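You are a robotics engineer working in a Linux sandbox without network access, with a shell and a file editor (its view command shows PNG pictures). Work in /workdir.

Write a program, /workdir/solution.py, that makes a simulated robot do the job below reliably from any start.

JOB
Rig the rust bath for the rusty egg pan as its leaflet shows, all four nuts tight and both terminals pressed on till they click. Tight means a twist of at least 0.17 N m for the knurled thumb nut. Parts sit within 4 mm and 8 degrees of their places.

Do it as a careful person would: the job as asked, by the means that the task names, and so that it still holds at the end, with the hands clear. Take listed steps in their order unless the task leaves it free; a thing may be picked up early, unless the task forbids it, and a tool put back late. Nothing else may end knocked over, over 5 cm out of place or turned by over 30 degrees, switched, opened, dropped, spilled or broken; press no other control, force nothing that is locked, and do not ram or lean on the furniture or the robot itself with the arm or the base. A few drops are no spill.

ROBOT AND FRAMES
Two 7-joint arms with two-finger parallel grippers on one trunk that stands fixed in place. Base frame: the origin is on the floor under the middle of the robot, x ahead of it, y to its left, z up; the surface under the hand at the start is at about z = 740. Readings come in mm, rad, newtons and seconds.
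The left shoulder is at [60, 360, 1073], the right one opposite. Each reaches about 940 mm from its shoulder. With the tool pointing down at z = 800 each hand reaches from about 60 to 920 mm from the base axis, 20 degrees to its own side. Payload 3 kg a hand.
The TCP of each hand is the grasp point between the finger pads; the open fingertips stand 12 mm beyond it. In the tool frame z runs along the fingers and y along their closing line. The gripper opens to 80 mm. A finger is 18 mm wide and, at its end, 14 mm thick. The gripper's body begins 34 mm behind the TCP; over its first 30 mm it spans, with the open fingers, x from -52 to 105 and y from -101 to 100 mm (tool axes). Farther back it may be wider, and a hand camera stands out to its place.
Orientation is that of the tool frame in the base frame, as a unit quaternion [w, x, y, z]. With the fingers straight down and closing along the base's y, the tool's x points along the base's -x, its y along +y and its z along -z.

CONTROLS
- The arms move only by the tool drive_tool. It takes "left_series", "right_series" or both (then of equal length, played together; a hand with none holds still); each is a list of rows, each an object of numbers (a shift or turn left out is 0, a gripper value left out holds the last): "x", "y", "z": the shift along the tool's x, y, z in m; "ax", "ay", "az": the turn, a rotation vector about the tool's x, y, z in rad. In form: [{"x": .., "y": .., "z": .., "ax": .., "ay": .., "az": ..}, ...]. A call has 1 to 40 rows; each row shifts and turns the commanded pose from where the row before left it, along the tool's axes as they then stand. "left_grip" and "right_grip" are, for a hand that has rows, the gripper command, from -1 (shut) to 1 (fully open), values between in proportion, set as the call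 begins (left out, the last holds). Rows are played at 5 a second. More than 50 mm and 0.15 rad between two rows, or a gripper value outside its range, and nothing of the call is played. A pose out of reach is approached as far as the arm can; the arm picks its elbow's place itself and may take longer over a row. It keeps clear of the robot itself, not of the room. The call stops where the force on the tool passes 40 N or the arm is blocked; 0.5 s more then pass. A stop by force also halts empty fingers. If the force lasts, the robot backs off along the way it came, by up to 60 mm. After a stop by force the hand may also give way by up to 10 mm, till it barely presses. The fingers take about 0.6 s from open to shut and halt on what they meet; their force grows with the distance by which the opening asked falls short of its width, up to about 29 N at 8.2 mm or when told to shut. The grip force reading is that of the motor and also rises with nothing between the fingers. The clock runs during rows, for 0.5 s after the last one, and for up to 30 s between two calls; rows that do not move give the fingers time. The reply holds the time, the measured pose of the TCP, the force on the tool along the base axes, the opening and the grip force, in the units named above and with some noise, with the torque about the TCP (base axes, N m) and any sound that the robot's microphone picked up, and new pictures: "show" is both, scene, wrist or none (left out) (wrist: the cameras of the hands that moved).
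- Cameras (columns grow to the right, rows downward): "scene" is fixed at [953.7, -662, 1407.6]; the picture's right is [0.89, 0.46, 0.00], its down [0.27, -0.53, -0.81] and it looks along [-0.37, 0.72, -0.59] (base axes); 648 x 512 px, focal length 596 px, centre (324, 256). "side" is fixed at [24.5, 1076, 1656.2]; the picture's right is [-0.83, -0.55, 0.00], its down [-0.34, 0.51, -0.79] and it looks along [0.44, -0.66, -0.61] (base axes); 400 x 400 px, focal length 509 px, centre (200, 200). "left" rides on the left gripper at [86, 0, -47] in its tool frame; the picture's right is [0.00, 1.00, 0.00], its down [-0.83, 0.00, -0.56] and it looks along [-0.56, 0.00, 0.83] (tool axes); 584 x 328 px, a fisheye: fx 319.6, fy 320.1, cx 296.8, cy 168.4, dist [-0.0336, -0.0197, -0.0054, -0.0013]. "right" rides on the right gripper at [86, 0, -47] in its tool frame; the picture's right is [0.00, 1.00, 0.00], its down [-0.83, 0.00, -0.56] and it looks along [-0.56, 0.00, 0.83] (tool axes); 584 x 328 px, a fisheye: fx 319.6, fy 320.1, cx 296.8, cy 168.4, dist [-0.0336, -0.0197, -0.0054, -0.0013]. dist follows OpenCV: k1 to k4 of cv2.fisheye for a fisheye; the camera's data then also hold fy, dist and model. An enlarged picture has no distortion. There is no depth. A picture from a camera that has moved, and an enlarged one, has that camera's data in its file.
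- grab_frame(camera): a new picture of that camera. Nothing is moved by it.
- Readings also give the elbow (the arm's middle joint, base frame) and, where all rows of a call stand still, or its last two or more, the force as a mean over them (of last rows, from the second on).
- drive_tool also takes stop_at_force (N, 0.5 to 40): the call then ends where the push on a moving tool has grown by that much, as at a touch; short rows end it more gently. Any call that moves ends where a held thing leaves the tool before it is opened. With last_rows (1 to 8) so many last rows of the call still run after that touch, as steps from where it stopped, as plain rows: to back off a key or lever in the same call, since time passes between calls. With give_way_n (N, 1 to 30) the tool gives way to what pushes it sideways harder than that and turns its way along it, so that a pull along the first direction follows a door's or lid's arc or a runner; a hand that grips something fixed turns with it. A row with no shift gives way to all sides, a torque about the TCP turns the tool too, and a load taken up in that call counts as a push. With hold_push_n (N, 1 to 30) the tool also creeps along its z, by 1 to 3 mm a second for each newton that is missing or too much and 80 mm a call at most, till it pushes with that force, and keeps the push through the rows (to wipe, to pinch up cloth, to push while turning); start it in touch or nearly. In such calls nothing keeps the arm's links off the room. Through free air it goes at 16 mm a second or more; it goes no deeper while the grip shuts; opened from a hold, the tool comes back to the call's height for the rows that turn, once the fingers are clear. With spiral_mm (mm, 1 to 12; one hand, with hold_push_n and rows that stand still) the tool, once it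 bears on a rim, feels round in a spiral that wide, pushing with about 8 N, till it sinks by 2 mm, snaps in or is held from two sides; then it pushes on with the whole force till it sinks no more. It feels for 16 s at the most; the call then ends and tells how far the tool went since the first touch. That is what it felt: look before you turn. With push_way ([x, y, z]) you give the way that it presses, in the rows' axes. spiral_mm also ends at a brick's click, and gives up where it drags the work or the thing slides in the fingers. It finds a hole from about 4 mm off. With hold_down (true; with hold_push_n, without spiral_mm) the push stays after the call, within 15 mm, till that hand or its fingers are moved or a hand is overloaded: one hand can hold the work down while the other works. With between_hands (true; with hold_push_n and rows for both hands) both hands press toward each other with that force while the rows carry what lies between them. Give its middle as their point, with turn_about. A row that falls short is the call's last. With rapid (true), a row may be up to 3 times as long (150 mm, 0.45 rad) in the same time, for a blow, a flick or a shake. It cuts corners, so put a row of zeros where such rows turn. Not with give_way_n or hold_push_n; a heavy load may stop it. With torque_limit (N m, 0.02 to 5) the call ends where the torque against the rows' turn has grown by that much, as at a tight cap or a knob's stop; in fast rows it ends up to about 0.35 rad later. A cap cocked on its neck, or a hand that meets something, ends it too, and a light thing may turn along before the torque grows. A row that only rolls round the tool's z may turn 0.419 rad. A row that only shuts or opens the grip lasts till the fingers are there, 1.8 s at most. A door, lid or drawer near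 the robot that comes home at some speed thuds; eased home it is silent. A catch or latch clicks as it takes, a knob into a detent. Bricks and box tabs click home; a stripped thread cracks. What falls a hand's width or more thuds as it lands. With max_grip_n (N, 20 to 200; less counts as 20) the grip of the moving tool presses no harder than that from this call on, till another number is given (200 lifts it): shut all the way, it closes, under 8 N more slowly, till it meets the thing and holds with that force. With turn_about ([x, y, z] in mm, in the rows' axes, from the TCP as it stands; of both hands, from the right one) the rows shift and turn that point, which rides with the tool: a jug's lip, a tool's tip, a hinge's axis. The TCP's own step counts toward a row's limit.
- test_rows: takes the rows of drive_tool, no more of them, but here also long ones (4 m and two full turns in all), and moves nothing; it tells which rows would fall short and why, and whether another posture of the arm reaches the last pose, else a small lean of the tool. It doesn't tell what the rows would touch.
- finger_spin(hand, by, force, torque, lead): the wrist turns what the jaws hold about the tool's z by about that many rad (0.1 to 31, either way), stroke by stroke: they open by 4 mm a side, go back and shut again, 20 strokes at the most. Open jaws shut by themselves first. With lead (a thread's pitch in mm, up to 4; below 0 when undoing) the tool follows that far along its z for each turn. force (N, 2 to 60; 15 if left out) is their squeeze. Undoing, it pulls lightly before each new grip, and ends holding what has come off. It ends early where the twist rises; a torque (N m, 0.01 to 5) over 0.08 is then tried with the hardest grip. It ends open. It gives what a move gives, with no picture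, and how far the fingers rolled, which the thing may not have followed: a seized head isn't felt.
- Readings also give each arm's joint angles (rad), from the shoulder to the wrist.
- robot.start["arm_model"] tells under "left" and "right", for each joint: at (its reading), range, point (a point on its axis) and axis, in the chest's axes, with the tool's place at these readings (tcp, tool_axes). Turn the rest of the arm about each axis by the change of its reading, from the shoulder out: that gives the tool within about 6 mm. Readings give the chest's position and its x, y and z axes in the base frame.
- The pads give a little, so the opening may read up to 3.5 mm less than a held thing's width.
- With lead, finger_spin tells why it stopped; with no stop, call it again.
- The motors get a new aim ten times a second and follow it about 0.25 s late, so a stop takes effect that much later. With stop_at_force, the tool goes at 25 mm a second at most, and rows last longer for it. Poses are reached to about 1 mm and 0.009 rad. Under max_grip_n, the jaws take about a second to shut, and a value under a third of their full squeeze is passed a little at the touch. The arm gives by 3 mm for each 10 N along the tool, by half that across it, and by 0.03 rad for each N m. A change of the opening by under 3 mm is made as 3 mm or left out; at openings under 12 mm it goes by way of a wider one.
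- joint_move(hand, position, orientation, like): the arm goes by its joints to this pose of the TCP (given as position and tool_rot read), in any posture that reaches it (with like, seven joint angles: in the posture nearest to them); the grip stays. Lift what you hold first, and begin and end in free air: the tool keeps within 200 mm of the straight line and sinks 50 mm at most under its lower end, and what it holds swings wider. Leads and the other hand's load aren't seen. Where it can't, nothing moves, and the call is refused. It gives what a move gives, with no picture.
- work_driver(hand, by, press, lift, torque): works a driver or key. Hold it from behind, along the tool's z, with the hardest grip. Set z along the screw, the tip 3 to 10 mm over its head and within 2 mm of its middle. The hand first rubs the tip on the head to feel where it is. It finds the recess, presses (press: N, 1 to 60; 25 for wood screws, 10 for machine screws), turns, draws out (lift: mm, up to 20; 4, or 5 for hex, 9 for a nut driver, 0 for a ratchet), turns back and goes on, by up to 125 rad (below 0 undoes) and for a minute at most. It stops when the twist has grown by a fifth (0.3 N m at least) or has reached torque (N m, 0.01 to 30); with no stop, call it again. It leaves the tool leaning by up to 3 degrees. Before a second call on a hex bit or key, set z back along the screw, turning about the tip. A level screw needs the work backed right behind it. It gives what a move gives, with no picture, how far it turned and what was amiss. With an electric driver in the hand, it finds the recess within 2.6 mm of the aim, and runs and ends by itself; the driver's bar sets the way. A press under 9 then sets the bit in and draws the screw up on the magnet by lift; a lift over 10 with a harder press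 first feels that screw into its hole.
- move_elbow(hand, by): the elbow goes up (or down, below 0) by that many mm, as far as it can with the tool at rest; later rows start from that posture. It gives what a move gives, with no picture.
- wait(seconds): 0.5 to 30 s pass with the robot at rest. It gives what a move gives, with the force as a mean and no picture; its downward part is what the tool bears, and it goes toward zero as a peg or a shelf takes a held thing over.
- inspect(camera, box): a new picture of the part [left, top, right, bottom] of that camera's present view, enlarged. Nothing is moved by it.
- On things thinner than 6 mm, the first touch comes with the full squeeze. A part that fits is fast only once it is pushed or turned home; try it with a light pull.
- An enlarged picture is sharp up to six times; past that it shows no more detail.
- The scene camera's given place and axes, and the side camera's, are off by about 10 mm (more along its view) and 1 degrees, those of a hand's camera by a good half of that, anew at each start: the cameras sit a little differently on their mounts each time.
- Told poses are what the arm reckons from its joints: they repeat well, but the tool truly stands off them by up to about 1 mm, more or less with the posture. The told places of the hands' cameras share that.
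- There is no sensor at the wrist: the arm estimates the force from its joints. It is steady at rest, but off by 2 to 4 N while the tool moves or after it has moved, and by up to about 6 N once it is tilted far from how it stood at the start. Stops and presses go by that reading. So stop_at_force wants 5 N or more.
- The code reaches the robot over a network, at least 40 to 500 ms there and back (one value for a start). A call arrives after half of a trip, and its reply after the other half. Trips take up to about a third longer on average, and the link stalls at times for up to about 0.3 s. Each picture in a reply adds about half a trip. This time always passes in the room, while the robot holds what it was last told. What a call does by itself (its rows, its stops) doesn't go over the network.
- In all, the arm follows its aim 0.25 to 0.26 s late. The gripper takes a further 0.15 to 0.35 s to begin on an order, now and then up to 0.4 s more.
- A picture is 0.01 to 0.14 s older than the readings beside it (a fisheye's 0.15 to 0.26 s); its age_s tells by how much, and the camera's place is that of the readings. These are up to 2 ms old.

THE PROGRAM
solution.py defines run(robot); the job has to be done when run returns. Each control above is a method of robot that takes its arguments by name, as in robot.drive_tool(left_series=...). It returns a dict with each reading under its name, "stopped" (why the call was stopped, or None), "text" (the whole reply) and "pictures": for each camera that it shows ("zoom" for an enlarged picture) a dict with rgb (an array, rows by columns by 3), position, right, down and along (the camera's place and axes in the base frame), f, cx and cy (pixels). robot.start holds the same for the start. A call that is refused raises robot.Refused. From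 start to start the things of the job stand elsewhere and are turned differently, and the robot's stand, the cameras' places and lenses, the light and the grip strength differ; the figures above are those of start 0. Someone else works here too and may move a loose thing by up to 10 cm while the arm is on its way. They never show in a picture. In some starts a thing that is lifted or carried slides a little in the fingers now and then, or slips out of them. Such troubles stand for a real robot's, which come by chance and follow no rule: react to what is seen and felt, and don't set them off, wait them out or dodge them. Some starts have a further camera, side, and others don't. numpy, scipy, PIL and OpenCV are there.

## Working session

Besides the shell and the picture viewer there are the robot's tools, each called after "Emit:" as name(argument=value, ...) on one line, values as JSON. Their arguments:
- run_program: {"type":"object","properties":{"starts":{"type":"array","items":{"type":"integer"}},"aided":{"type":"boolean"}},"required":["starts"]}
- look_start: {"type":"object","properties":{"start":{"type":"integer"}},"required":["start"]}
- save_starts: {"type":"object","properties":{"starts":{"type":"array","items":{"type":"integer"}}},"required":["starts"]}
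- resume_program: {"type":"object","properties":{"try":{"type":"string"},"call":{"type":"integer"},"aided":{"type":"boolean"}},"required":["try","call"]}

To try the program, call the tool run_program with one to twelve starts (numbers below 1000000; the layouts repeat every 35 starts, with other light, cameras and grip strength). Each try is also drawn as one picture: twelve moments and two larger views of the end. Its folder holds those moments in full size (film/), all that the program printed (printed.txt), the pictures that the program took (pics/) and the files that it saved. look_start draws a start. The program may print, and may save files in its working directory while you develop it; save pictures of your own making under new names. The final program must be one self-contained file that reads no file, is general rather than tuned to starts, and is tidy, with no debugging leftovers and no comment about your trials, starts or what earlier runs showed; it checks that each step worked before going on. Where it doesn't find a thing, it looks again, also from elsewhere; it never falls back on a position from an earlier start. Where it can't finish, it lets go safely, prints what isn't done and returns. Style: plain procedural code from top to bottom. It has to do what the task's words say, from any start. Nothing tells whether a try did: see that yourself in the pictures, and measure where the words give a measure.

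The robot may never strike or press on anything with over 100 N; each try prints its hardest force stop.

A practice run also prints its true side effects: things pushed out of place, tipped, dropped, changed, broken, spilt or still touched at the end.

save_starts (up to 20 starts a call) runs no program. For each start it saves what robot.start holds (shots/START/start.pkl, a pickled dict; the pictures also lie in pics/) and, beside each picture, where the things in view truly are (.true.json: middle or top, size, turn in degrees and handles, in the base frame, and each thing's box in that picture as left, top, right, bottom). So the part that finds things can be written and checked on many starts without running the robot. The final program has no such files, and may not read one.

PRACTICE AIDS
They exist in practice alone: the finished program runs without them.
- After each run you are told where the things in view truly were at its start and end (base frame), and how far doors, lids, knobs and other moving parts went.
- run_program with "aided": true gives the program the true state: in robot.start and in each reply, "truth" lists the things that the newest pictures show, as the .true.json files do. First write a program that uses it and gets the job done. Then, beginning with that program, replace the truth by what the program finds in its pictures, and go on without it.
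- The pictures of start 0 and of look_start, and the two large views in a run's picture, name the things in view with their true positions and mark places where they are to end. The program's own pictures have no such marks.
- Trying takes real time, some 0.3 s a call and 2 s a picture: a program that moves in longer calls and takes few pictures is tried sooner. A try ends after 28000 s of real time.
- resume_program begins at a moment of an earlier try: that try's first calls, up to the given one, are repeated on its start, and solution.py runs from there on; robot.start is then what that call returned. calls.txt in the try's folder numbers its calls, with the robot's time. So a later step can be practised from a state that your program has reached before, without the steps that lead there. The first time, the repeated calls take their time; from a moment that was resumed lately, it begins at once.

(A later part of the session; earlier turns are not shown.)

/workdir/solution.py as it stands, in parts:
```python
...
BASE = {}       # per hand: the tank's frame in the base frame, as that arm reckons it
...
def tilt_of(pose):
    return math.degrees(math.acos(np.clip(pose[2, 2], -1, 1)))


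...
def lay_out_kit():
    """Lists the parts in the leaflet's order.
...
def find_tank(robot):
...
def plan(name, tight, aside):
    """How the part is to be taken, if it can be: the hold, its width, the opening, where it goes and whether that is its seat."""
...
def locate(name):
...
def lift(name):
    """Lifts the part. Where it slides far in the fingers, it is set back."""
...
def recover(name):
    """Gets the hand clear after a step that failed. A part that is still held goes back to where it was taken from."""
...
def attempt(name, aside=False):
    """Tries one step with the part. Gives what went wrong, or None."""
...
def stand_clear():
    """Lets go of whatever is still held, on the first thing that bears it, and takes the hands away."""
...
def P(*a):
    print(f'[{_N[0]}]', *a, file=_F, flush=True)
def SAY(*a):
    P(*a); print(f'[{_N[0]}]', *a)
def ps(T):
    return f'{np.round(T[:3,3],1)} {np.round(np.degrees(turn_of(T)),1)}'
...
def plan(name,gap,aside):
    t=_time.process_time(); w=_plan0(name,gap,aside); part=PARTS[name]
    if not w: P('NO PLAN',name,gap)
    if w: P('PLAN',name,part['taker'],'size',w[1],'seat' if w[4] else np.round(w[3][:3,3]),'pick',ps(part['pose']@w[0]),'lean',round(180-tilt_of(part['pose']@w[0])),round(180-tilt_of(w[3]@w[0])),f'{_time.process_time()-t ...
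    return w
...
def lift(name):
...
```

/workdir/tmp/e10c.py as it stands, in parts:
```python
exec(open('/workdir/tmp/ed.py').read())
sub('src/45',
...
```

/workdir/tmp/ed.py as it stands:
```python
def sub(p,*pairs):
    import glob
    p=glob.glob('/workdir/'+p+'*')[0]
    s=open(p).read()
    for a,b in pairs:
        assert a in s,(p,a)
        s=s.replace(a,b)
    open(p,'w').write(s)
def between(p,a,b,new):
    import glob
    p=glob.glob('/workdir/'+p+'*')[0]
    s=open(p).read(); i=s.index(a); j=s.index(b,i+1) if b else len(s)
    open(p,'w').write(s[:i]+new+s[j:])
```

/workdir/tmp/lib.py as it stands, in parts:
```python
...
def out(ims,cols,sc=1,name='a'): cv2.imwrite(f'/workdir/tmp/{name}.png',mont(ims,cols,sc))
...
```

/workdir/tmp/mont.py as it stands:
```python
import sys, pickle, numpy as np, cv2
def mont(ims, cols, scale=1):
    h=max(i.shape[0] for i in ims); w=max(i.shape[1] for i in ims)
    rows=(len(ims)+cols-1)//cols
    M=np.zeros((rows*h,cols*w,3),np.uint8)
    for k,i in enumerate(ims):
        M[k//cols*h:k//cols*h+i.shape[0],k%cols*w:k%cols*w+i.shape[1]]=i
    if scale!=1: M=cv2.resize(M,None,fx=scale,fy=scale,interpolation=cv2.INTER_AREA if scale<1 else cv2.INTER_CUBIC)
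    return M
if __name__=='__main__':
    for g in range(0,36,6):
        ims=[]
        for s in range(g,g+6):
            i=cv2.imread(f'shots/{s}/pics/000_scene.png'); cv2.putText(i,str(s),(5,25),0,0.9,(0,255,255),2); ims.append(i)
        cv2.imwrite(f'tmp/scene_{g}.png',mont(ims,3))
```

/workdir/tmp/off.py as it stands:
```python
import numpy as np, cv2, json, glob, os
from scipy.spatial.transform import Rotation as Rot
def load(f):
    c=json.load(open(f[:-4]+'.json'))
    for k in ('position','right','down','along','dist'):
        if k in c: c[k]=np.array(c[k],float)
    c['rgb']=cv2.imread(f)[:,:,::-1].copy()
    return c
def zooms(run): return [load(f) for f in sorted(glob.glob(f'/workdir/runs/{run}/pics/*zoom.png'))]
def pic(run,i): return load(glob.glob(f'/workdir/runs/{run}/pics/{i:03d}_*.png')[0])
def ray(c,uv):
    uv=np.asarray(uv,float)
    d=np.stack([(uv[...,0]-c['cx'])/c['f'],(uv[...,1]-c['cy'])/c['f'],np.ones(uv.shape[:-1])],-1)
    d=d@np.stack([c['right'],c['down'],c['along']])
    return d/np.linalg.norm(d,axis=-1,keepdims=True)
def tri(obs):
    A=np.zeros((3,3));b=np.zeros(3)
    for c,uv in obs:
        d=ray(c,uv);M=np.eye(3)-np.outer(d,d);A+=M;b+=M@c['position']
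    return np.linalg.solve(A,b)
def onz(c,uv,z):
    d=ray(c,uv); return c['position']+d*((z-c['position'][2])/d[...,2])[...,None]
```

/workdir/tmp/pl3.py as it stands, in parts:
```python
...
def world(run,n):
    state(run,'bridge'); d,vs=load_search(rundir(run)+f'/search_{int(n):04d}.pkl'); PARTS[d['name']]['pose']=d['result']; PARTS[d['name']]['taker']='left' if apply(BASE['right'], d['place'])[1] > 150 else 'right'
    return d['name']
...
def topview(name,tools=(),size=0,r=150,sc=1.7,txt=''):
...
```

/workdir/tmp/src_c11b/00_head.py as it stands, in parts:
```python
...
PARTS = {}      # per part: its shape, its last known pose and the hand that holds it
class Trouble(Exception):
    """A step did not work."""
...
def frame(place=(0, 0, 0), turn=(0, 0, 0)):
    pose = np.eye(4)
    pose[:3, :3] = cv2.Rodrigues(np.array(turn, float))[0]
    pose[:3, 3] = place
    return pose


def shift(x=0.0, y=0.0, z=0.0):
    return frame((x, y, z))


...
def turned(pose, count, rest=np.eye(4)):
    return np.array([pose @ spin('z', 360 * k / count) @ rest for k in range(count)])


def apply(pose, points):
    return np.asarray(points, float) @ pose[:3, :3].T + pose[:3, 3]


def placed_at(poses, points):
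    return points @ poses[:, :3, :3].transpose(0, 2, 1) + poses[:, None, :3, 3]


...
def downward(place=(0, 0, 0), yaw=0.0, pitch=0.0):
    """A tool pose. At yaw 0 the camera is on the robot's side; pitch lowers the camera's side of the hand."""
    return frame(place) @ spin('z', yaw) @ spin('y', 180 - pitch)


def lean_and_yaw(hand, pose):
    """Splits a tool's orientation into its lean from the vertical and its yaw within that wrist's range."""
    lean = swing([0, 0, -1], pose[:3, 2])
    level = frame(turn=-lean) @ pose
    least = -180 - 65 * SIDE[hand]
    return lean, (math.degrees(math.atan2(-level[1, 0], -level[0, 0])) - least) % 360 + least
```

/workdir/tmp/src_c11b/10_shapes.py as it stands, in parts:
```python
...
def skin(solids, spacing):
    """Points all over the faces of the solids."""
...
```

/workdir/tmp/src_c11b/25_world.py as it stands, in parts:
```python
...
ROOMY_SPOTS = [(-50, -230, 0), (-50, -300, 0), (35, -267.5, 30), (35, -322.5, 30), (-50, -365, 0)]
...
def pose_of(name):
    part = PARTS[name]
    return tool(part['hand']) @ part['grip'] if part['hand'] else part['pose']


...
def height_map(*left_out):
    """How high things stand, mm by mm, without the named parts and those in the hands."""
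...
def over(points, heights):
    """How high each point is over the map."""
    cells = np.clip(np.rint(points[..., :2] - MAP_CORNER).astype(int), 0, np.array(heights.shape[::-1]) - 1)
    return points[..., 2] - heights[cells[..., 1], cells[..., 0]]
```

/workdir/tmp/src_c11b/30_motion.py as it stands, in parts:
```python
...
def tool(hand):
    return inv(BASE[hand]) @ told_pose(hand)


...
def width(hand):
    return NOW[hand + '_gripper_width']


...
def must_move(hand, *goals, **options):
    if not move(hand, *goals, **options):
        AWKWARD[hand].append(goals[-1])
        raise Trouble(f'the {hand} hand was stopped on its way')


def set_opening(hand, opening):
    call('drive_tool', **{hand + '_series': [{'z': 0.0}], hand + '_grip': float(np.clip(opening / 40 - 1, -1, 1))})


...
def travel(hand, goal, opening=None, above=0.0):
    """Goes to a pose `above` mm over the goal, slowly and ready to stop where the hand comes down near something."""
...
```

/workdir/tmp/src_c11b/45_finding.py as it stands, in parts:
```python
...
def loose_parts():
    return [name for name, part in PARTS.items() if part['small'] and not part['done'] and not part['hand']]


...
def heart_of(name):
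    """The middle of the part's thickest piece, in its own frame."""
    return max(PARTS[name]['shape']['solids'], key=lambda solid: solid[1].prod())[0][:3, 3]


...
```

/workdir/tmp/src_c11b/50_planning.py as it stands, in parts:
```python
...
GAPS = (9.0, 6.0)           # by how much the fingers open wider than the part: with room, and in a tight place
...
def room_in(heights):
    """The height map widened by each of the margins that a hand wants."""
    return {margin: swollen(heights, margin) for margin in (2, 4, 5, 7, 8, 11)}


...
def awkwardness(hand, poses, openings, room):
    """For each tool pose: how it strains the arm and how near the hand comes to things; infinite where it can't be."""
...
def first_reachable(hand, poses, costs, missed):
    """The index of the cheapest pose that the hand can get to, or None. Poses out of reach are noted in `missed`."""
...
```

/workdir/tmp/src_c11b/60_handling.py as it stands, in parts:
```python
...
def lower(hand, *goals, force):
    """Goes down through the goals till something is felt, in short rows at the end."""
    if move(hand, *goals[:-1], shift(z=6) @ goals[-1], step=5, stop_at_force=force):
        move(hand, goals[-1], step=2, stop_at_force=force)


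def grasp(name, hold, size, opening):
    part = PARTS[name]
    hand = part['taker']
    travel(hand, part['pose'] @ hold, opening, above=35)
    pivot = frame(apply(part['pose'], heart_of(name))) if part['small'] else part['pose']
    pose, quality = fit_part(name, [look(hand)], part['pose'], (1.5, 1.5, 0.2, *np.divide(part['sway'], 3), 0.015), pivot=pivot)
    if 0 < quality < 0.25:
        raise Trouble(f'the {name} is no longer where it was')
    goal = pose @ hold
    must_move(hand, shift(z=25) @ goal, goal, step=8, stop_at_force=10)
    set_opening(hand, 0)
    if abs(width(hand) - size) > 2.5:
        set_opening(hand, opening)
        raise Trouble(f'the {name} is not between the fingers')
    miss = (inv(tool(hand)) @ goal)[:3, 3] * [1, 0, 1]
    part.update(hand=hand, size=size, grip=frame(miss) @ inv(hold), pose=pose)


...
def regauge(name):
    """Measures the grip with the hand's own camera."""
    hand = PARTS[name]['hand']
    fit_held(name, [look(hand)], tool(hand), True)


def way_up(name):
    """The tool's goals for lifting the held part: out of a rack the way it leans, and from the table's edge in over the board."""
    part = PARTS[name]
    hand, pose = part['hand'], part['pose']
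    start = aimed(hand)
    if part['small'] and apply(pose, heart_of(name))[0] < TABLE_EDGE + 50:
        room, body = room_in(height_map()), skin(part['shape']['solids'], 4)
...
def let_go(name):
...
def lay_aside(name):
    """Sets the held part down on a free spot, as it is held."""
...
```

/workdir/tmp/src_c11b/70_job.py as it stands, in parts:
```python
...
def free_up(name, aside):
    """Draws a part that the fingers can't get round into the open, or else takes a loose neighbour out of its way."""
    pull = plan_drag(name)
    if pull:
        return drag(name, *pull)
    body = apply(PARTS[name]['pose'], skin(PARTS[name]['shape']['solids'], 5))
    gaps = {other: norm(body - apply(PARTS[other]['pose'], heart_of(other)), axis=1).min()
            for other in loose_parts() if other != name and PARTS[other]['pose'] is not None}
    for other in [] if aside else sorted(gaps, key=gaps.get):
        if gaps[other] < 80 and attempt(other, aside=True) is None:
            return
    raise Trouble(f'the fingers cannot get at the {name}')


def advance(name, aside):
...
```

```bash
cd /workdir; cp -r src tmp/src_c12a; python3 - <<'E'
exec(open('/workdir/tmp/ed.py').read())
import glob
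p=glob.glob('src/50_*')[0]
s=open(p).read()
s+='''

def plan_rough_grip(name):
    """A hold in which the fingers fit round the part, though askew to its faces, with its width and the opening; or None."""
    part = PARTS[name]
    hand, pose, room = part['taker'], part['pose'], room_in(height_map(name))
    heart, body = apply(pose, heart_of(name)), apply(pose, skin(part['shape']['solids'], 3))
    spots, options = list(itertools.product((0, 3, -3, 6, -6), (0, 3, 6), (0, 15, -15, 30, -30))), []
    for middle in turned(frame(heart), 72):
        aside, between, _ = apply(inv(middle), body).T
        near, far = between[abs(aside) < 17].min(), between[abs(aside) < 17].max()
        tools = np.array([middle @ downward((x, (near + far) / 2, z), 0, pitch) for x, z, pitch in spots])
        costs = awkwardness(hand, tools, (far - near - 6, far - near + GAPS[1]), room) + [abs(x) / 3 + z / 4 for x, z, _ in spots]
        options += [(cost + (far - near) / 5, goal, far - near) for cost, goal in zip(costs, tools)]
    best = first_reachable(hand, [goal for _, goal, _ in options], np.array([cost for cost, _, _ in options]), [])
    return None if best is None else (inv(pose) @ options[best][1], options[best][2], options[best][2] + GAPS[1])
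'''
open(p,'w').write(s)
sub('src/60',("def grasp(name, hold, size, opening):","def grasp(name, hold, size, opening, leeway=2.5):"),
 ("""    if abs(width(hand) - size) > 2.5:
        set_opening(hand, opening)""","""    if abs(width(hand) - size) > leeway:
        set_opening(hand, opening)"""))
sub('src/70',('''    """Draws a part that the fingers can't get round into the open, or else takes a loose neighbour out of its way."""''',
 '''    """Frees a part that can't be pinched squarely: draws it out, takes a loose neighbour away or lifts it out as it comes."""'''),
("""            return
    raise Trouble(f'the fingers cannot get at the {name}')
""","""            return
    grip = plan_rough_grip(name) if PARTS[name]['small'] else None
    if grip is None:
        raise Trouble(f'the fingers cannot get at the {name}')
    grasp(name, *grip, leeway=grip[1] - 3)
    must_move(PARTS[name]['hand'], *way_up(name), step=15)
    lay_aside(name)
"""))
E
grep -n "def turned" -A6 src/*; grep -n "def downward" -A6 src/*; grep -n "def heart_of" -A8 src/*; cat tmp/lib.py | head -50
```

```text
src/00_head.py:50:def turned(pose, count, rest=np.eye(4)):
src/00_head.py-51-    return np.array([pose @ spin('z', 360 * k / count) @ rest for k in range(count)])
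src/00_head.py-52-
src/00_head.py-53-
src/00_head.py-54-def apply(pose, points):
src/00_head.py-55-    return np.asarray(points, float) @ pose[:3, :3].T + pose[:3, 3]
src/00_head.py-56-
src/00_head.py:80:def downward(place=(0, 0, 0), yaw=0.0, pitch=0.0):
src/00_head.py-81-    """A tool pose. At yaw 0 the camera is on the robot's side; pitch lowers the camera's side of the hand."""
src/00_head.py-82-    return frame(place) @ spin('z', yaw) @ spin('y', 180 - pitch)
src/00_head.py-83-
src/00_head.py-84-
src/00_head.py-85-def lean_and_yaw(hand, pose):
src/00_head.py-86-    """Splits a tool's orientation into its lean from the vertical and its yaw within that wrist's range."""
src/45_finding.py:41:def heart_of(name):
src/45_finding.py-42-    """The middle of the part's thickest piece, in its own frame."""
src/45_finding.py-43-    return max(PARTS[name]['shape']['solids'], key=lambda solid: solid[1].prod())[0][:3, 3]
src/45_finding.py-44-
src/45_finding.py-45-
src/45_finding.py-46-def fit_part(name, views, guess, spread, reaches=(4, 3, 2, 1, 1), pivot=None):
src/45_finding.py-47-    return fit_pose([among(view, name) for view in views], PARTS[name]['shape'], guess, spread, reaches, pivot)
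src/45_finding.py-48-
src/45_finding.py-49-
# offline: load all src modules + drawing helpers
import sys,glob,os,json,pickle,time
sys.path.insert(0,'/workdir/tmp')
for _f in sorted(glob.glob('/workdir/src/*.py')): exec(compile(open(_f).read(),_f,'exec'))
from mont import mont
from off import load,zooms,pic
np.set_printoptions(suppress=True,linewidth=200,precision=2)
def draw(view,shape,pose,img=None,sc=1,col=(0,255,0)):
    img=cv2.resize(view['rgb'][:,:,::-1].copy(),None,fx=sc,fy=sc,interpolation=cv2.INTER_CUBIC) if img is None else img
    for u,v in project(view,apply(pose,visible_edges(view,shape,pose)[:,0])):
        cv2.circle(img,(int(round(((u+.5)*sc-.5)*8)),int(round(((v+.5)*sc-.5)*8))),7,col,-1,cv2.LINE_AA,3)
    return img
def out(ims,cols,sc=1,name='a'): cv2.imwrite(f'/workdir/tmp/{name}.png',mont(ims,cols,sc))
def origin(s):
    b=[t for f in glob.glob(f'/workdir/shots/{s}/pics/000_*.true.json') for t in json.load(open(f))['things'] if 'bridge' in t['name']][0]['centre']
    return np.array([b[0]-127,b[1]-275,752])
def rundir(run): return sorted(glob.glob('/workdir/runs/'+('*' if run=='last' else run+'*')))[-1]
def shots(run):
    """call number -> (picture dict, readings)"""
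    d=rundir(run); L=pickle.load(open(d+'/log.pkl','rb')); fs=sorted(glob.glob(d+'/pics/*_zoom.png'),key=lambda f:int(os.path.basename(f).split('_')[0]))
    R={};now={};k=0; fs=[f for f in fs if not os.path.basename(f).startswith('000_')]
    fs=fs[max(0,len(fs)-sum(c=='inspect' for _,c,_,_ in L)):]
    for n,c,a,r in L:
        now={**now,**r}
        if c=='inspect' and k<len(fs): R[n]=(fs[k],r['pictures']['zoom'],a['camera'],now); k+=1
    return R
def state(run,name):
    st=pickle.load(open(rundir(run)+f'/state_{name}.pkl','rb'))
    for k in ('BASE','MOUNT','AIM','NOW'): globals()[k].update(st[k])
    return st
def getview(S,n):
    f,p,h,now=S[n]; NOW.update(now)
    return make_view(dict(p,rgb=cv2.imread(f)[:,:,::-1].copy()),h)
def show(v,txt='',img=None):
    i=(v['rgb'][::-1,::-1,::-1] if img is None else img[::-1,::-1]).copy(); cv2.putText(i,str(txt),(5,20),0,0.6,(0,255,255),2); return i
def plane(view,o,a,b,ra,rb,res,step=5,lab=10):
    s=np.arange(ra[0],ra[1],res)+res/2;t=np.arange(rb[1],rb[0],-res)-res/2
    P=np.array(o,float)+s[None,:,None]*np.array(a)+t[:,None,None]*np.array(b)
    uv=project(view,P).astype(np.float32)
    img=cv2.remap(view['rgb'][:,:,::-1].copy(),uv[...,0],uv[...,1],cv2.INTER_CUBIC)
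    for k in np.arange(-1000,1000,step):
        c=int(round((k-ra[0])/res)); r=int(round((rb[1]-k)/res)); col=(0,255,255) if k%lab==0 else (255,255,255)
        if 0<=c<img.shape[1]:
            img[::5,c]=col
            if k%lab==0: cv2.putText(img,str(int(k)),(c+2,12),0,0.4,(0,255,0),1)
        if 0<=r<img.shape[0]:
            img[r,::5]=col
            if k%lab==0: cv2.putText(img,str(int(k)),(0,r-2),0,0.4,(0,255,0),1)
    return img
def tri(obs):
```

```bash
cd /workdir; python3 - <<'E'
exec(open('/workdir/tmp/ed.py').read())
sub('src/60',("""    hand = PARTS[name]['hand']
    points = apply(pose_of(name), skin(PARTS[name]['shape']['solids'], 4))
    foot = np.append(points[:, :2].mean(0), points[:, 2].min())
    others = [apply(PARTS[other]['pose'], heart_of(other)) for other in loose_parts() if PARTS[other]['pose'] is not None]
    spot = max((spot for spot in ROOMY_SPOTS if spot[2] == 0), key=lambda spot: min([norm(other - spot) for other in others] + [60]))
    goal = frame(spot - foot) @ tool(hand)
    travel(hand, goal, above=40)
    lower(hand, shift(z=-6) @ goal, force=7)
    let_go(name)
""","""    part = PARTS[name]
    hand, room = part['hand'], room_in(height_map())
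    points = apply(pose_of(name), skin(part['shape']['solids'], 4))
    foot = np.append(points[:, :2].mean(0), points[:, 2].min())
    shifts = np.concatenate([turned(frame(spot), 12, frame(-foot)) for spot in ROOMY_SPOTS if spot[2] == 0])
    goals, crowded = shifts @ tool(hand), over(placed_at(shifts, points), room[11]).min(1) < -0.5
    best = first_reachable(hand, goals, np.minimum(awkwardness(hand, goals, [part['size'] + part['slack']], room), 20) + 40 * crowded, [])
    if best is None:
        raise Trouble(f'there is no place to lay the {name} down')
    travel(hand, goals[best], above=40)
    lower(hand, shift(z=-12) @ goals[best], force=7)
    let_go(name)
"""))
E
cat > tmp/rough.py <<'E'
exec(open('/workdir/tmp/pl3.py').read())
ims=[]
for r,n in (('035_start229',964),('035_start229',974),('035_start229',994),('035_start225',825),('035_start225',835),('035_start225',865)):
    name=world(r,n); t=time.time(); g=plan_rough_grip(name); part=PARTS[name]
    print(r,n,name,g and (ps_:=np.round((part['pose']@g[0])[:3,3],1),lean_and_yaw(part['taker'],part['pose']@g[0]),g[1:]),round(time.time()-t,1))
    ims.append(topview(name,[part['pose']@g[0]] if g else [],g[2] if g else 0,r=70,sc=3.5,txt=f'{r} {n}'))
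out(ims,3)
E
python3 tmp/rough.py
```

```text
035_start229 964 black cap (array([ 174.2, -429.5,    7.7]), (array([-0.52,  0.  ,  0.  ]), 90.0), (np.float64(35.07170091579724), np.float64(41.07170091579724))) 1.2
035_start229 974 black cap None 1.2
035_start229 994 black cap (array([ 174.1, -428.2,    7.2]), (array([-0.52, -0.  ,  0.  ]), 90.0), (np.float64(34.23703306729345), np.float64(40.23703306729345))) 1.2
035_start225 825 nut 4 (array([ -63.5, -433.6,    2.6]), (array([ 0., -0.,  0.]), 90.0), (np.float64(28.03975276069253), np.float64(34.03975276069253))) 1.1
035_start225 835 nut 4 (array([ -62.7, -433.5,    3.2]), (array([0., 0., 0.]), 90.0), (np.float64(28.037446242465194), np.float64(34.037446242465194))) 1.1
035_start225 865 nut 4 (array([ -62.9, -433.4,    3.5]), (array([0., 0., 0.]), 90.0), (np.float64(28.03648332173981), np.float64(34.03648332173981))) 1.1
```

```bash
cd /workdir; cat build.py; cat > dev/gap.py <<'E'
# practice only: puts small parts into tight places to exercise free_up
_prg0=plan_rough_grip
def plan_rough_grip(name):
    r=_prg0(name); P('ROUGH',name,r and (ps(PARTS[name]['pose']@r[0]),round(180-tilt_of(PARTS[name]['pose']@r[0])),r[1:])); return r
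def run(robot):
    lay_out_kit()
    try:
        find_tank(robot)
        r=np.random.default_rng(int(abs(BASE['left'][0,3]*1e4)))
        for name,x in zip(('black cap','nut 1','red cap','nut 2'),r.permutation([-70,-40,130,170])):
            part=PARTS[name]
            try:
                locate(name); way=plan(name,False,True) or plan(name,True,True)
                if way is None or part['taker']=='left' and BASE['right'][1,3]<100: P('SKIP',name); continue
                grasp(name,*way[:3]); lift(name); hand=part['hand']
                pts=apply(pose_of(name),skin(part['shape']['solids'],4)); foot=np.append(pts[:,:2].mean(0),pts[:,2].min())
                shifts=turned(shift(x,-433,8),24,frame(-foot)); goals=shifts@tool(hand)
                c=awkwardness(hand,goals,[part['size']+5],room_in(height_map())); c=np.where(np.isfinite(c),c/3+r.random(len(c)),np.inf)
                b=first_reachable(hand,goals,c,[])
                if b is None: P('NO GAP POSE'); lay_aside(name); continue
                travel(hand,goals[b]); P('DROPPED',name,ps(pose_of(name))); let_go(name)
                part['pose']=shift(z=-18)@part['pose']
            except Trouble as e:
                P('SETUP TROUBLE',e); recover(name); continue
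            for k in range(4):
                t=attempt(name,True)
                if t is None and part['pose'] is not None and apply(part['pose'],heart_of(name))[1]>-395:
                    locate(name); SAY('FREED',name,k,np.round(apply(part['pose'],heart_of(name)))); break
            else: SAY('STUCK',name)
    except Exception: SAY(_tb.format_exc()[-600:])
    stand_clear()
E
./build.py dev gap.py ovq=0.3 ovs=1; tail -20 solution.py
```

```text
#!/usr/bin/env python3
"""build.py final | build.py dev [exp.py] [resume RUN STAGE] [k=v]"""
import sys, glob, base64, pickle
src = '\n\n'.join(open(f).read() for f in sorted(glob.glob('/workdir/src/*.py')))
a = sys.argv[1:]
if a[0] == 'dev':
    DEV = {}
    if 'resume' in a:
        i = a.index('resume'); run = sorted(glob.glob(f'/workdir/runs/{a[i+1]}*'))[-1]
        raw = open(glob.glob(f'{run}/**/state_{a[i+2]}.pkl', recursive=True)[0], 'rb').read()
        DEV.update(state=base64.b64encode(raw).decode(), stage=a[i+2])
        if 'TINT' not in pickle.loads(raw):
            g = {}; exec(open('/workdir/tmp/lib.py').read(), g); r = a[i+1]
            g['state'](r, 'tank'); g['lay_out_kit'](); S = g['shots'](r); ns = sorted(S)
            DEV['tint'] = {h: [float(t) for t in g['board_tint'](h, [g['getview'](S, n) for n in k])] for h, k in (('left', ns[:4]), ('right', ns[4:8]))}
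        print('try', run.split('/')[-1], 'call', pickle.loads(raw)['N'])
    DEV.update({s.split('=')[0]: eval(s.split('=')[1]) for s in a if '=' in s})
    src += open('/workdir/dev/hooks.py').read() + f'\nDEV = {DEV!r}\n'
    for s in a:
        if s.endswith('.py'): src += '\n' + open('/workdir/dev/' + s).read()
    src += open('/workdir/dev/tail.py').read()
compile(src, 'solution.py', 'exec')
open('/workdir/solution.py', 'w').write(src)
                P('SETUP TROUBLE',e); recover(name); continue
            for k in range(4):
                t=attempt(name,True)
                if t is None and part['pose'] is not None and apply(part['pose'],heart_of(name))[1]>-395:
                    locate(name); SAY('FREED',name,k,np.round(apply(part['pose'],heart_of(name)))); break
            else: SAY('STUCK',name)
    except Exception: SAY(_tb.format_exc()[-600:])
    stand_clear()


_run0 = run
def run(robot):
    t0 = _time.process_time()
    try:
        _run0(robot)
    except Exception:
        P(_tb.format_exc()); print(_tb.format_exc()[-300:])
    finally:
        P('end; cpu', round(_time.process_time() - t0, 1), 't', NOW.get('time_s'))
        _pk.dump(_LOG, open('log.pkl', 'wb'))
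```

Emit:
run_program(starts=[200,201,202,203,204,205,225,229])

```text
start 200: the program ran to its end; ended at 342 s after 140 calls; force stops 0; side effects: none; picture: runs/036_start200/film.png
truly, at the start (base frame, mm): plastic screen middle [608.0, 105.0, 814.0], turned -90.0 degrees; plastic screen middle [663.0, 105.0, 814.0], turned -90.0 degrees; steel anode middle [495.0, -80.0, 825.0], turned -90.0 degrees; steel anode middle [495.0, -135.0, 825.0], turned -90.0 degrees; steel anode middle [495.0, -190.0, 825.0], turned -90.0 degrees; steel anode middle [495.0, -245.0, 825.0], turned -90.0 degrees; rusty egg pan middle [600.0, -120.0, 840.0], turned -90.0 degrees; wooden bridge middle [587.0, 380.0, 772.0], turned -90.0 degrees; short copper link middle [380.0, 380.0, 767.0], turned -90.0 degrees; short copper link middle [428.0, 380.0, 767.0], turned -90.0 degrees; long copper link middle [476.0, 380.0, 767.0], turned -90.0 degrees; copper terminal link middle [524.0, 380.0, 775.0], turned -90.0 degrees; stem thermometer middle [419.0, -157.0, 764.0], turned -76.0 degrees; knurled thumb nut middle [489.0, -293.0, 760.0], turned 39.0 degrees; knurled thumb nut middle [584.0, -35.0, 760.0], turned 119.0 degrees; knurled thumb nut middle [462.0, -162.0, 760.0], turned -102.0 degrees
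truly, at the end (base frame, mm): plastic screen middle [608.0, 105.0, 814.0], turned -90.0 degrees; plastic screen middle [663.0, 105.0, 814.0], turned -90.0 degrees; steel anode middle [495.0, -80.0, 825.0], turned -90.0 degrees; steel anode middle [495.0, -135.0, 825.0], turned -90.0 degrees; steel anode middle [495.0, -190.0, 825.0], turned -90.0 degrees; steel anode middle [495.0, -245.0, 825.0], turned -90.0 degrees; rusty egg pan middle [600.0, -120.0, 840.0], turned -90.0 degrees; wooden bridge middle [587.0, 380.0, 772.0], turned -90.0 degrees; short copper link middle [380.0, 380.0, 767.0], turned -90.0 degrees; short copper link middle [428.0, 380.0, 767.0], turned -90.0 degrees; long copper link middle [476.0, 380.0, 767.0], turned -90.0 degrees; copper terminal link middle [524.0, 380.0, 775.0], turned -90.0 degrees; stem thermometer middle [420.0, -159.0, 764.0], turned -75.0 degrees; knurled thumb nut middle [489.0, -293.0, 760.0], turned 39.0 degrees; knurled thumb nut middle [584.0, -35.0, 760.0], turned 119.0 degrees; knurled thumb nut middle [462.0, -162.0, 760.0], turned -102.0 degrees
[126] FREED nut 1 0 [ -50. -300.   10.]

start 201: the program ran to its end; ended at 466 s after 183 calls; force stops 0; side effects: none; picture: runs/036_start201/film.png
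truly, at the start (base frame, mm): plastic screen middle [608.0, 55.0, 814.0], turned -90.0 degrees; plastic screen middle [663.0, 55.0, 814.0], turned -90.0 degrees; steel anode middle [495.0, -130.0, 825.0], turned -90.0 degrees; steel anode middle [495.0, -185.0, 825.0], turned -90.0 degrees; steel anode middle [495.0, -240.0, 825.0], turned -90.0 degrees; steel anode middle [495.0, -295.0, 825.0], turned -90.0 degrees; rusty egg pan middle [600.0, -170.0, 840.0], turned -90.0 degrees; wooden bridge middle [587.0, 330.0, 772.0], turned -90.0 degrees; short copper link middle [380.0, 330.0, 767.0], turned -90.0 degrees; short copper link middle [428.0, 330.0, 767.0], turned -90.0 degrees; long copper link middle [476.0, 330.0, 767.0], turned -90.0 degrees; copper terminal link middle [524.0, 330.0, 775.0], turned -90.0 degrees; stem thermometer middle [669.0, -247.0, 764.0], turned 166.0 degrees; knurled thumb nut middle [399.0, -248.0, 760.0], turned 0.0 degrees; knurled thumb nut middle [531.0, -224.0, 760.0], turned 20.0 degrees; knurled thumb nut middle [508.0, -337.0, 760.0], turned -159.0 degrees
truly, at the end (base frame, mm): plastic screen middle [608.0, 55.0, 814.0], turned -90.0 degrees; plastic screen middle [663.0, 55.0, 814.0], turned -90.0 degrees; steel anode middle [495.0, -130.0, 825.0], turned -90.0 degrees; steel anode middle [495.0, -185.0, 825.0], turned -90.0 degrees; steel anode middle [495.0, -240.0, 825.0], turned -90.0 degrees; steel anode middle [495.0, -295.0, 825.0], turned -90.0 degrees; rusty egg pan middle [600.0, -170.0, 840.0], turned -90.0 degrees; wooden bridge middle [587.0, 330.0, 772.0], turned -90.0 degrees; short copper link middle [380.0, 330.0, 767.0], turned -90.0 degrees; short copper link middle [428.0, 330.0, 767.0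], turned -90.0 degrees; long copper link middle [476.0, 330.0, 767.0], turned -90.0 degrees; copper terminal link middle [524.0, 330.0, 775.0], turned -90.0 degrees; stem thermometer middle [669.0, -247.0, 764.0], turned 166.0 degrees; knurled thumb nut middle [445.0, -383.0, 752.0], turned 158.0 degrees; knurled thumb nut middle [531.0, -224.0, 760.0], turned 20.0 degrees; knurled thumb nut middle [508.0, -337.0, 760.0], turned -159.0 degrees
Trying again: the nut 2 slipped out of the fingers.
Trying again: the right hand was stopped on its way.
[181] FREED nut 2 2 [ -52. -300.   11.]

start 202: the program ran to its end; ended at 244 s after 111 calls; force stops 0; side effects: none; picture: runs/036_start202/film.png
truly, at the start (base frame, mm): plastic screen middle [608.0, 55.0, 814.0], turned -90.0 degrees; plastic screen middle [663.0, 55.0, 814.0], turned -90.0 degrees; steel anode middle [495.0, -130.0, 825.0], turned -90.0 degrees; steel anode middle [495.0, -185.0, 825.0], turned -90.0 degrees; steel anode middle [495.0, -240.0, 825.0], turned -90.0 degrees; steel anode middle [495.0, -295.0, 825.0], turned -90.0 degrees; rusty egg pan middle [600.0, -170.0, 840.0], turned -90.0 degrees; wooden bridge middle [587.0, 330.0, 772.0], turned -90.0 degrees; short copper link middle [380.0, 330.0, 767.0], turned -90.0 degrees; short copper link middle [428.0, 330.0, 767.0], turned -90.0 degrees; long copper link middle [476.0, 330.0, 767.0], turned -90.0 degrees; copper terminal link middle [524.0, 330.0, 775.0], turned -90.0 degrees; stem thermometer middle [655.0, -128.0, 764.0], turned -16.0 degrees; knurled thumb nut middle [545.0, -361.0, 760.0], turned -80.0 degrees; knurled thumb nut middle [423.0, -276.0, 760.0], turned 115.0 degrees; knurled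 thumb nut middle [375.0, -184.0, 760.0], turned 146.0 degrees
truly, at the end (base frame, mm): plastic screen middle [608.0, 55.0, 814.0], turned -90.0 degrees; plastic screen middle [663.0, 55.0, 814.0], turned -90.0 degrees; steel anode middle [495.0, -130.0, 825.0], turned -90.0 degrees; steel anode middle [495.0, -185.0, 825.0], turned -90.0 degrees; steel anode middle [495.0, -240.0, 825.0], turned -90.0 degrees; steel anode middle [495.0, -295.0, 825.0], turned -90.0 degrees; rusty egg pan middle [600.0, -170.0, 840.0], turned -90.0 degrees; wooden bridge middle [587.0, 330.0, 772.0], turned -90.0 degrees; short copper link middle [380.0, 330.0, 767.0], turned -90.0 degrees; short copper link middle [428.0, 330.0, 767.0], turned -90.0 degrees; long copper link middle [476.0, 330.0, 767.0], turned -90.0 degrees; copper terminal link middle [524.0, 330.0, 775.0], turned -90.0 degrees; stem thermometer middle [655.0, -128.0, 764.0], turned -16.0 degrees; knurled thumb nut middle [602.0, -337.0, 760.0], turned -87.0 degrees; knurled thumb nut middle [423.0, -276.0, 760.0], turned 115.0 degrees; knurled thumb nut middle [411.0, -310.0, 760.0], turned 138.0 degrees

start 203: the program ran to its end; ended at 431 s after 157 calls; force stops 0; side effects: none; picture: runs/036_start203/film.png
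truly, at the start (base frame, mm): plastic screen middle [608.0, 105.0, 814.0], turned -90.0 degrees; plastic screen middle [663.0, 105.0, 814.0], turned -90.0 degrees; steel anode middle [495.0, -80.0, 825.0], turned -90.0 degrees; steel anode middle [495.0, -135.0, 825.0], turned -90.0 degrees; steel anode middle [495.0, -190.0, 825.0], turned -90.0 degrees; steel anode middle [495.0, -245.0, 825.0], turned -90.0 degrees; rusty egg pan middle [600.0, -120.0, 840.0], turned -90.0 degrees; wooden bridge middle [587.0, 380.0, 772.0], turned -90.0 degrees; short copper link middle [380.0, 380.0, 767.0], turned -90.0 degrees; short copper link middle [428.0, 380.0, 767.0], turned -90.0 degrees; long copper link middle [476.0, 380.0, 767.0], turned -90.0 degrees; copper terminal link middle [524.0, 380.0, 775.0], turned -90.0 degrees; stem thermometer middle [468.0, -300.0, 764.0], turned 69.0 degrees; knurled thumb nut middle [435.0, -244.0, 760.0], turned -25.0 degrees; knurled thumb nut middle [333.0, -138.0, 752.0], turned 92.0 degrees; knurled thumb nut middle [457.0, -100.0, 760.0], turned -59.0 degrees
truly, at the end (base frame, mm): plastic screen middle [608.0, 105.0, 814.0], turned -90.0 degrees; plastic screen middle [663.0, 105.0, 814.0], turned -90.0 degrees; steel anode middle [495.0, -80.0, 825.0], turned -90.0 degrees; steel anode middle [495.0, -135.0, 825.0], turned -90.0 degrees; steel anode middle [495.0, -190.0, 825.0], turned -90.0 degrees; steel anode middle [495.0, -245.0, 825.0], turned -90.0 degrees; rusty egg pan middle [600.0, -120.0, 840.0], turned -90.0 degrees; wooden bridge middle [587.0, 380.0, 772.0], turned -90.0 degrees; short copper link middle [380.0, 380.0, 767.0], turned -90.0 degrees; short copper link middle [428.0, 380.0, 767.0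], turned -90.0 degrees; long copper link middle [476.0, 380.0, 767.0], turned -90.0 degrees; copper terminal link middle [524.0, 380.0, 775.0], turned -90.0 degrees; stem thermometer middle [468.0, -300.0, 764.0], turned 69.0 degrees; knurled thumb nut middle [435.0, -244.0, 760.0], turned -25.0 degrees; knurled thumb nut middle [405.0, -125.0, 764.0], turned -88.0 degrees; knurled thumb nut middle [457.0, -100.0, 760.0], turned -59.0 degrees
[132] FREED red cap 0 [ -50. -300.   10.]

start 204: the program ran to its end; ended at 476 s after 136 calls; force stops 0; side effects: none; picture: runs/036_start204/film.png
truly, at the start (base frame, mm): plastic screen middle [708.0, 55.0, 814.0], turned -90.0 degrees; plastic screen middle [763.0, 55.0, 814.0], turned -90.0 degrees; steel anode middle [595.0, -130.0, 825.0], turned -90.0 degrees; steel anode middle [595.0, -185.0, 825.0], turned -90.0 degrees; steel anode middle [595.0, -240.0, 825.0], turned -90.0 degrees; steel anode middle [595.0, -295.0, 825.0], turned -90.0 degrees; rusty egg pan middle [700.0, -170.0, 840.0], turned -90.0 degrees; wooden bridge middle [687.0, 330.0, 772.0], turned -90.0 degrees; short copper link middle [480.0, 330.0, 767.0], turned -90.0 degrees; short copper link middle [528.0, 330.0, 767.0], turned -90.0 degrees; long copper link middle [576.0, 330.0, 767.0], turned -90.0 degrees; copper terminal link middle [624.0, 330.0, 775.0], turned -90.0 degrees; stem thermometer middle [725.0, -316.0, 764.0], turned -54.0 degrees; knurled thumb nut middle [527.0, 214.0, 760.0], turned 10.0 degrees; knurled thumb nut middle [639.0, -217.0, 760.0], turned -115.0 degrees; knurled thumb nut middle [680.0, -353.0, 760.0], turned -104.0 degrees
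truly, at the end (base frame, mm): plastic screen middle [708.0, 55.0, 814.0], turned -90.0 degrees; plastic screen middle [763.0, 55.0, 814.0], turned -90.0 degrees; steel anode middle [595.0, -130.0, 825.0], turned -90.0 degrees; steel anode middle [595.0, -185.0, 825.0], turned -90.0 degrees; steel anode middle [595.0, -240.0, 825.0], turned -90.0 degrees; steel anode middle [595.0, -295.0, 825.0], turned -90.0 degrees; rusty egg pan middle [700.0, -170.0, 840.0], turned -90.0 degrees; wooden bridge middle [687.0, 330.0, 772.0], turned -90.0 degrees; short copper link middle [480.0, 330.0, 767.0], turned -90.0 degrees; short copper link middle [528.0, 330.0, 767.0], turned -90.0 degrees; long copper link middle [576.0, 330.0, 767.0], turned -90.0 degrees; copper terminal link middle [624.0, 330.0, 775.0], turned -90.0 degrees; stem thermometer middle [725.0, -316.0, 764.0], turned -54.0 degrees; knurled thumb nut middle [527.0, 214.0, 760.0], turned 10.0 degrees; knurled thumb nut middle [639.0, -217.0, 760.0], turned -115.0 degrees; knurled thumb nut middle [680.0, -353.0, 760.0], turned -104.0 degrees
Trying again: the fingers cannot get at the black cap.
Trying again: the fingers cannot get at the black cap.
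Trying again: the fingers cannot get at the black cap.
Trying again: the fingers cannot get at the black cap.
[112] STUCK black cap

start 205: the program ran to its end; ended at 478 s after 201 calls; force stops 0; side effects: none; picture: runs/036_start205/film.png
truly, at the start (base frame, mm): plastic screen middle [708.0, 205.0, 814.0], turned -90.0 degrees; plastic screen middle [763.0, 205.0, 814.0], turned -90.0 degrees; steel anode middle [595.0, 20.0, 825.0], turned -90.0 degrees; steel anode middle [595.0, -35.0, 825.0], turned -90.0 degrees; steel anode middle [595.0, -90.0, 825.0], turned -90.0 degrees; steel anode middle [595.0, -145.0, 825.0], turned -90.0 degrees; rusty egg pan middle [700.0, -20.0, 840.0], turned -90.0 degrees; wooden bridge middle [687.0, 480.0, 772.0], turned -90.0 degrees; short copper link middle [480.0, 480.0, 767.0], turned -90.0 degrees; short copper link middle [528.0, 480.0, 767.0], turned -90.0 degrees; long copper link middle [576.0, 480.0, 767.0], turned -90.0 degrees; copper terminal link middle [624.0, 480.0, 775.0], turned -90.0 degrees; stem thermometer middle [743.0, -86.0, 764.0], turned 35.0 degrees; knurled thumb nut middle [510.0, 50.0, 760.0], turned 74.0 degrees; knurled thumb nut middle [740.0, -17.0, 760.0], turned 86.0 degrees; knurled thumb nut middle [659.0, -81.0, 760.0], turned 159.0 degrees
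truly, at the end (base frame, mm): plastic screen middle [708.0, 205.0, 814.0], turned -90.0 degrees; plastic screen middle [763.0, 205.0, 814.0], turned -90.0 degrees; steel anode middle [595.0, 20.0, 825.0], turned -90.0 degrees; steel anode middle [595.0, -35.0, 825.0], turned -90.0 degrees; steel anode middle [595.0, -90.0, 825.0], turned -90.0 degrees; steel anode middle [595.0, -145.0, 825.0], turned -90.0 degrees; rusty egg pan middle [700.0, -20.0, 840.0], turned -90.0 degrees; wooden bridge middle [687.0, 480.0, 772.0], turned -90.0 degrees; short copper link middle [480.0, 480.0, 767.0], turned -90.0 degrees; short copper link middle [528.0, 480.0, 767.0], turned -90.0 degrees; long copper link middle [576.0, 480.0, 767.0], turned -90.0 degrees; copper terminal link middle [624.0, 480.0, 775.0], turned -90.0 degrees; stem thermometer middle [743.0, -86.0, 764.0], turned 35.0 degrees; knurled thumb nut middle [512.0, -95.0, 760.0], turned -28.0 degrees; knurled thumb nut middle [740.0, -17.0, 760.0], turned 86.0 degrees; knurled thumb nut middle [659.0, -81.0, 760.0], turned 159.0 degrees
[104] FREED black cap 0 [ -49. -230.    8.]
[163] FREED nut 1 0 [ -49. -300.   10.]

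start 225: the program ran to its end; ended at 630 s after 278 calls; force stops 0; side effects: none; picture: runs/036_start225/film.png
truly, at the start (base frame, mm): plastic screen middle [608.0, 155.0, 814.0], turned -90.0 degrees; plastic screen middle [663.0, 155.0, 814.0], turned -90.0 degrees; steel anode middle [495.0, -30.0, 825.0], turned -90.0 degrees; steel anode middle [495.0, -85.0, 825.0], turned -90.0 degrees; steel anode middle [495.0, -140.0, 825.0], turned -90.0 degrees; steel anode middle [495.0, -195.0, 825.0], turned -90.0 degrees; rusty egg pan middle [600.0, -70.0, 840.0], turned -90.0 degrees; wooden bridge middle [587.0, 430.0, 772.0], turned -90.0 degrees; short copper link middle [380.0, 430.0, 767.0], turned -90.0 degrees; short copper link middle [428.0, 430.0, 767.0], turned -90.0 degrees; long copper link middle [476.0, 430.0, 767.0], turned -90.0 degrees; copper terminal link middle [524.0, 430.0, 775.0], turned -90.0 degrees; stem thermometer middle [640.0, -251.0, 764.0], turned 90.0 degrees; knurled thumb nut middle [354.0, -242.0, 760.0], turned 81.0 degrees; knurled thumb nut middle [675.0, -16.0, 760.0], turned 47.0 degrees; knurled thumb nut middle [529.0, -240.0, 760.0], turned -146.0 degrees
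truly, at the end (base frame, mm): plastic screen middle [608.0, 155.0, 814.0], turned -90.0 degrees; plastic screen middle [663.0, 155.0, 814.0], turned -90.0 degrees; steel anode middle [495.0, -30.0, 825.0], turned -90.0 degrees; steel anode middle [495.0, -85.0, 825.0], turned -90.0 degrees; steel anode middle [495.0, -140.0, 825.0], turned -90.0 degrees; steel anode middle [495.0, -195.0, 825.0], turned -90.0 degrees; rusty egg pan middle [600.0, -70.0, 840.0], turned -90.0 degrees; wooden bridge middle [587.0, 430.0, 772.0], turned -90.0 degrees; short copper link middle [380.0, 430.0, 767.0], turned -90.0 degrees; short copper link middle [428.0, 430.0, 767.0], turned -90.0 degrees; long copper link middle [476.0, 430.0, 767.0], turned -90.0 degrees; copper terminal link middle [524.0, 430.0, 775.0], turned -90.0 degrees; stem thermometer middle [640.0, -251.0, 764.0], turned 90.0 degrees; knurled thumb nut middle [354.0, -242.0, 760.0], turned 81.0 degrees; knurled thumb nut middle [409.0, -144.0, 760.0], turned 23.0 degrees; knurled thumb nut middle [529.0, -240.0, 760.0], turned -146.0 degrees
[133] FREED black cap 0 [ -48. -363.    8.]
Trying again: the fingers cannot get at the red cap.
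Trying again: the fingers cannot get at the red cap.
Trying again: the fingers cannot get at the red cap.
Trying again: the fingers cannot get at the red cap.
[220] STUCK red cap
[277] FREED nut 2 0 [ -51. -300.   11.]

start 229: the program ran to its end; ended at 313 s after 128 calls; force stops 0; side effects: none; picture: runs/036_start229/film.png
truly, at the start (base frame, mm): plastic screen middle [508.0, 55.0, 814.0], turned -90.0 degrees; plastic screen middle [563.0, 55.0, 814.0], turned -90.0 degrees; steel anode middle [395.0, -130.0, 825.0], turned -90.0 degrees; steel anode middle [395.0, -185.0, 825.0], turned -90.0 degrees; steel anode middle [395.0, -240.0, 825.0], turned -90.0 degrees; steel anode middle [395.0, -295.0, 825.0], turned -90.0 degrees; rusty egg pan middle [500.0, -170.0, 840.0], turned -90.0 degrees; wooden bridge middle [487.0, 330.0, 772.0], turned -90.0 degrees; short copper link middle [280.0, 330.0, 767.0], turned -90.0 degrees; short copper link middle [328.0, 330.0, 767.0], turned -90.0 degrees; long copper link middle [376.0, 330.0, 767.0], turned -90.0 degrees; copper terminal link middle [424.0, 330.0, 775.0], turned -90.0 degrees; stem thermometer middle [444.0, -128.0, 764.0], turned 1.0 degrees; knurled thumb nut middle [437.0, -267.0, 760.0], turned -115.0 degrees; knurled thumb nut middle [585.0, -98.0, 760.0], turned -92.0 degrees; knurled thumb nut middle [362.0, -312.0, 760.0], turned -85.0 degrees
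truly, at the end (base frame, mm): plastic screen middle [508.0, 55.0, 814.0], turned -90.0 degrees; plastic screen middle [563.0, 55.0, 814.0], turned -90.0 degrees; steel anode middle [395.0, -130.0, 825.0], turned -90.0 degrees; steel anode middle [395.0, -185.0, 825.0], turned -90.0 degrees; steel anode middle [395.0, -240.0, 825.0], turned -90.0 degrees; steel anode middle [395.0, -295.0, 825.0], turned -90.0 degrees; rusty egg pan middle [500.0, -170.0, 840.0], turned -90.0 degrees; wooden bridge middle [487.0, 330.0, 772.0], turned -90.0 degrees; short copper link middle [280.0, 330.0, 767.0], turned -90.0 degrees; short copper link middle [328.0, 330.0, 767.0], turned -90.0 degrees; long copper link middle [376.0, 330.0, 767.0], turned -90.0 degrees; copper terminal link middle [424.0, 330.0, 775.0], turned -90.0 degrees; stem thermometer middle [444.0, -128.0, 764.0], turned 1.0 degrees; knurled thumb nut middle [437.0, -267.0, 760.0], turned -115.0 degrees; knurled thumb nut middle [585.0, -98.0, 760.0], turned -92.0 degrees; knurled thumb nut middle [362.0, -312.0, 760.0], turned -85.0 degrees
[116] FREED red cap 0 [ -51. -230.   10.]
```

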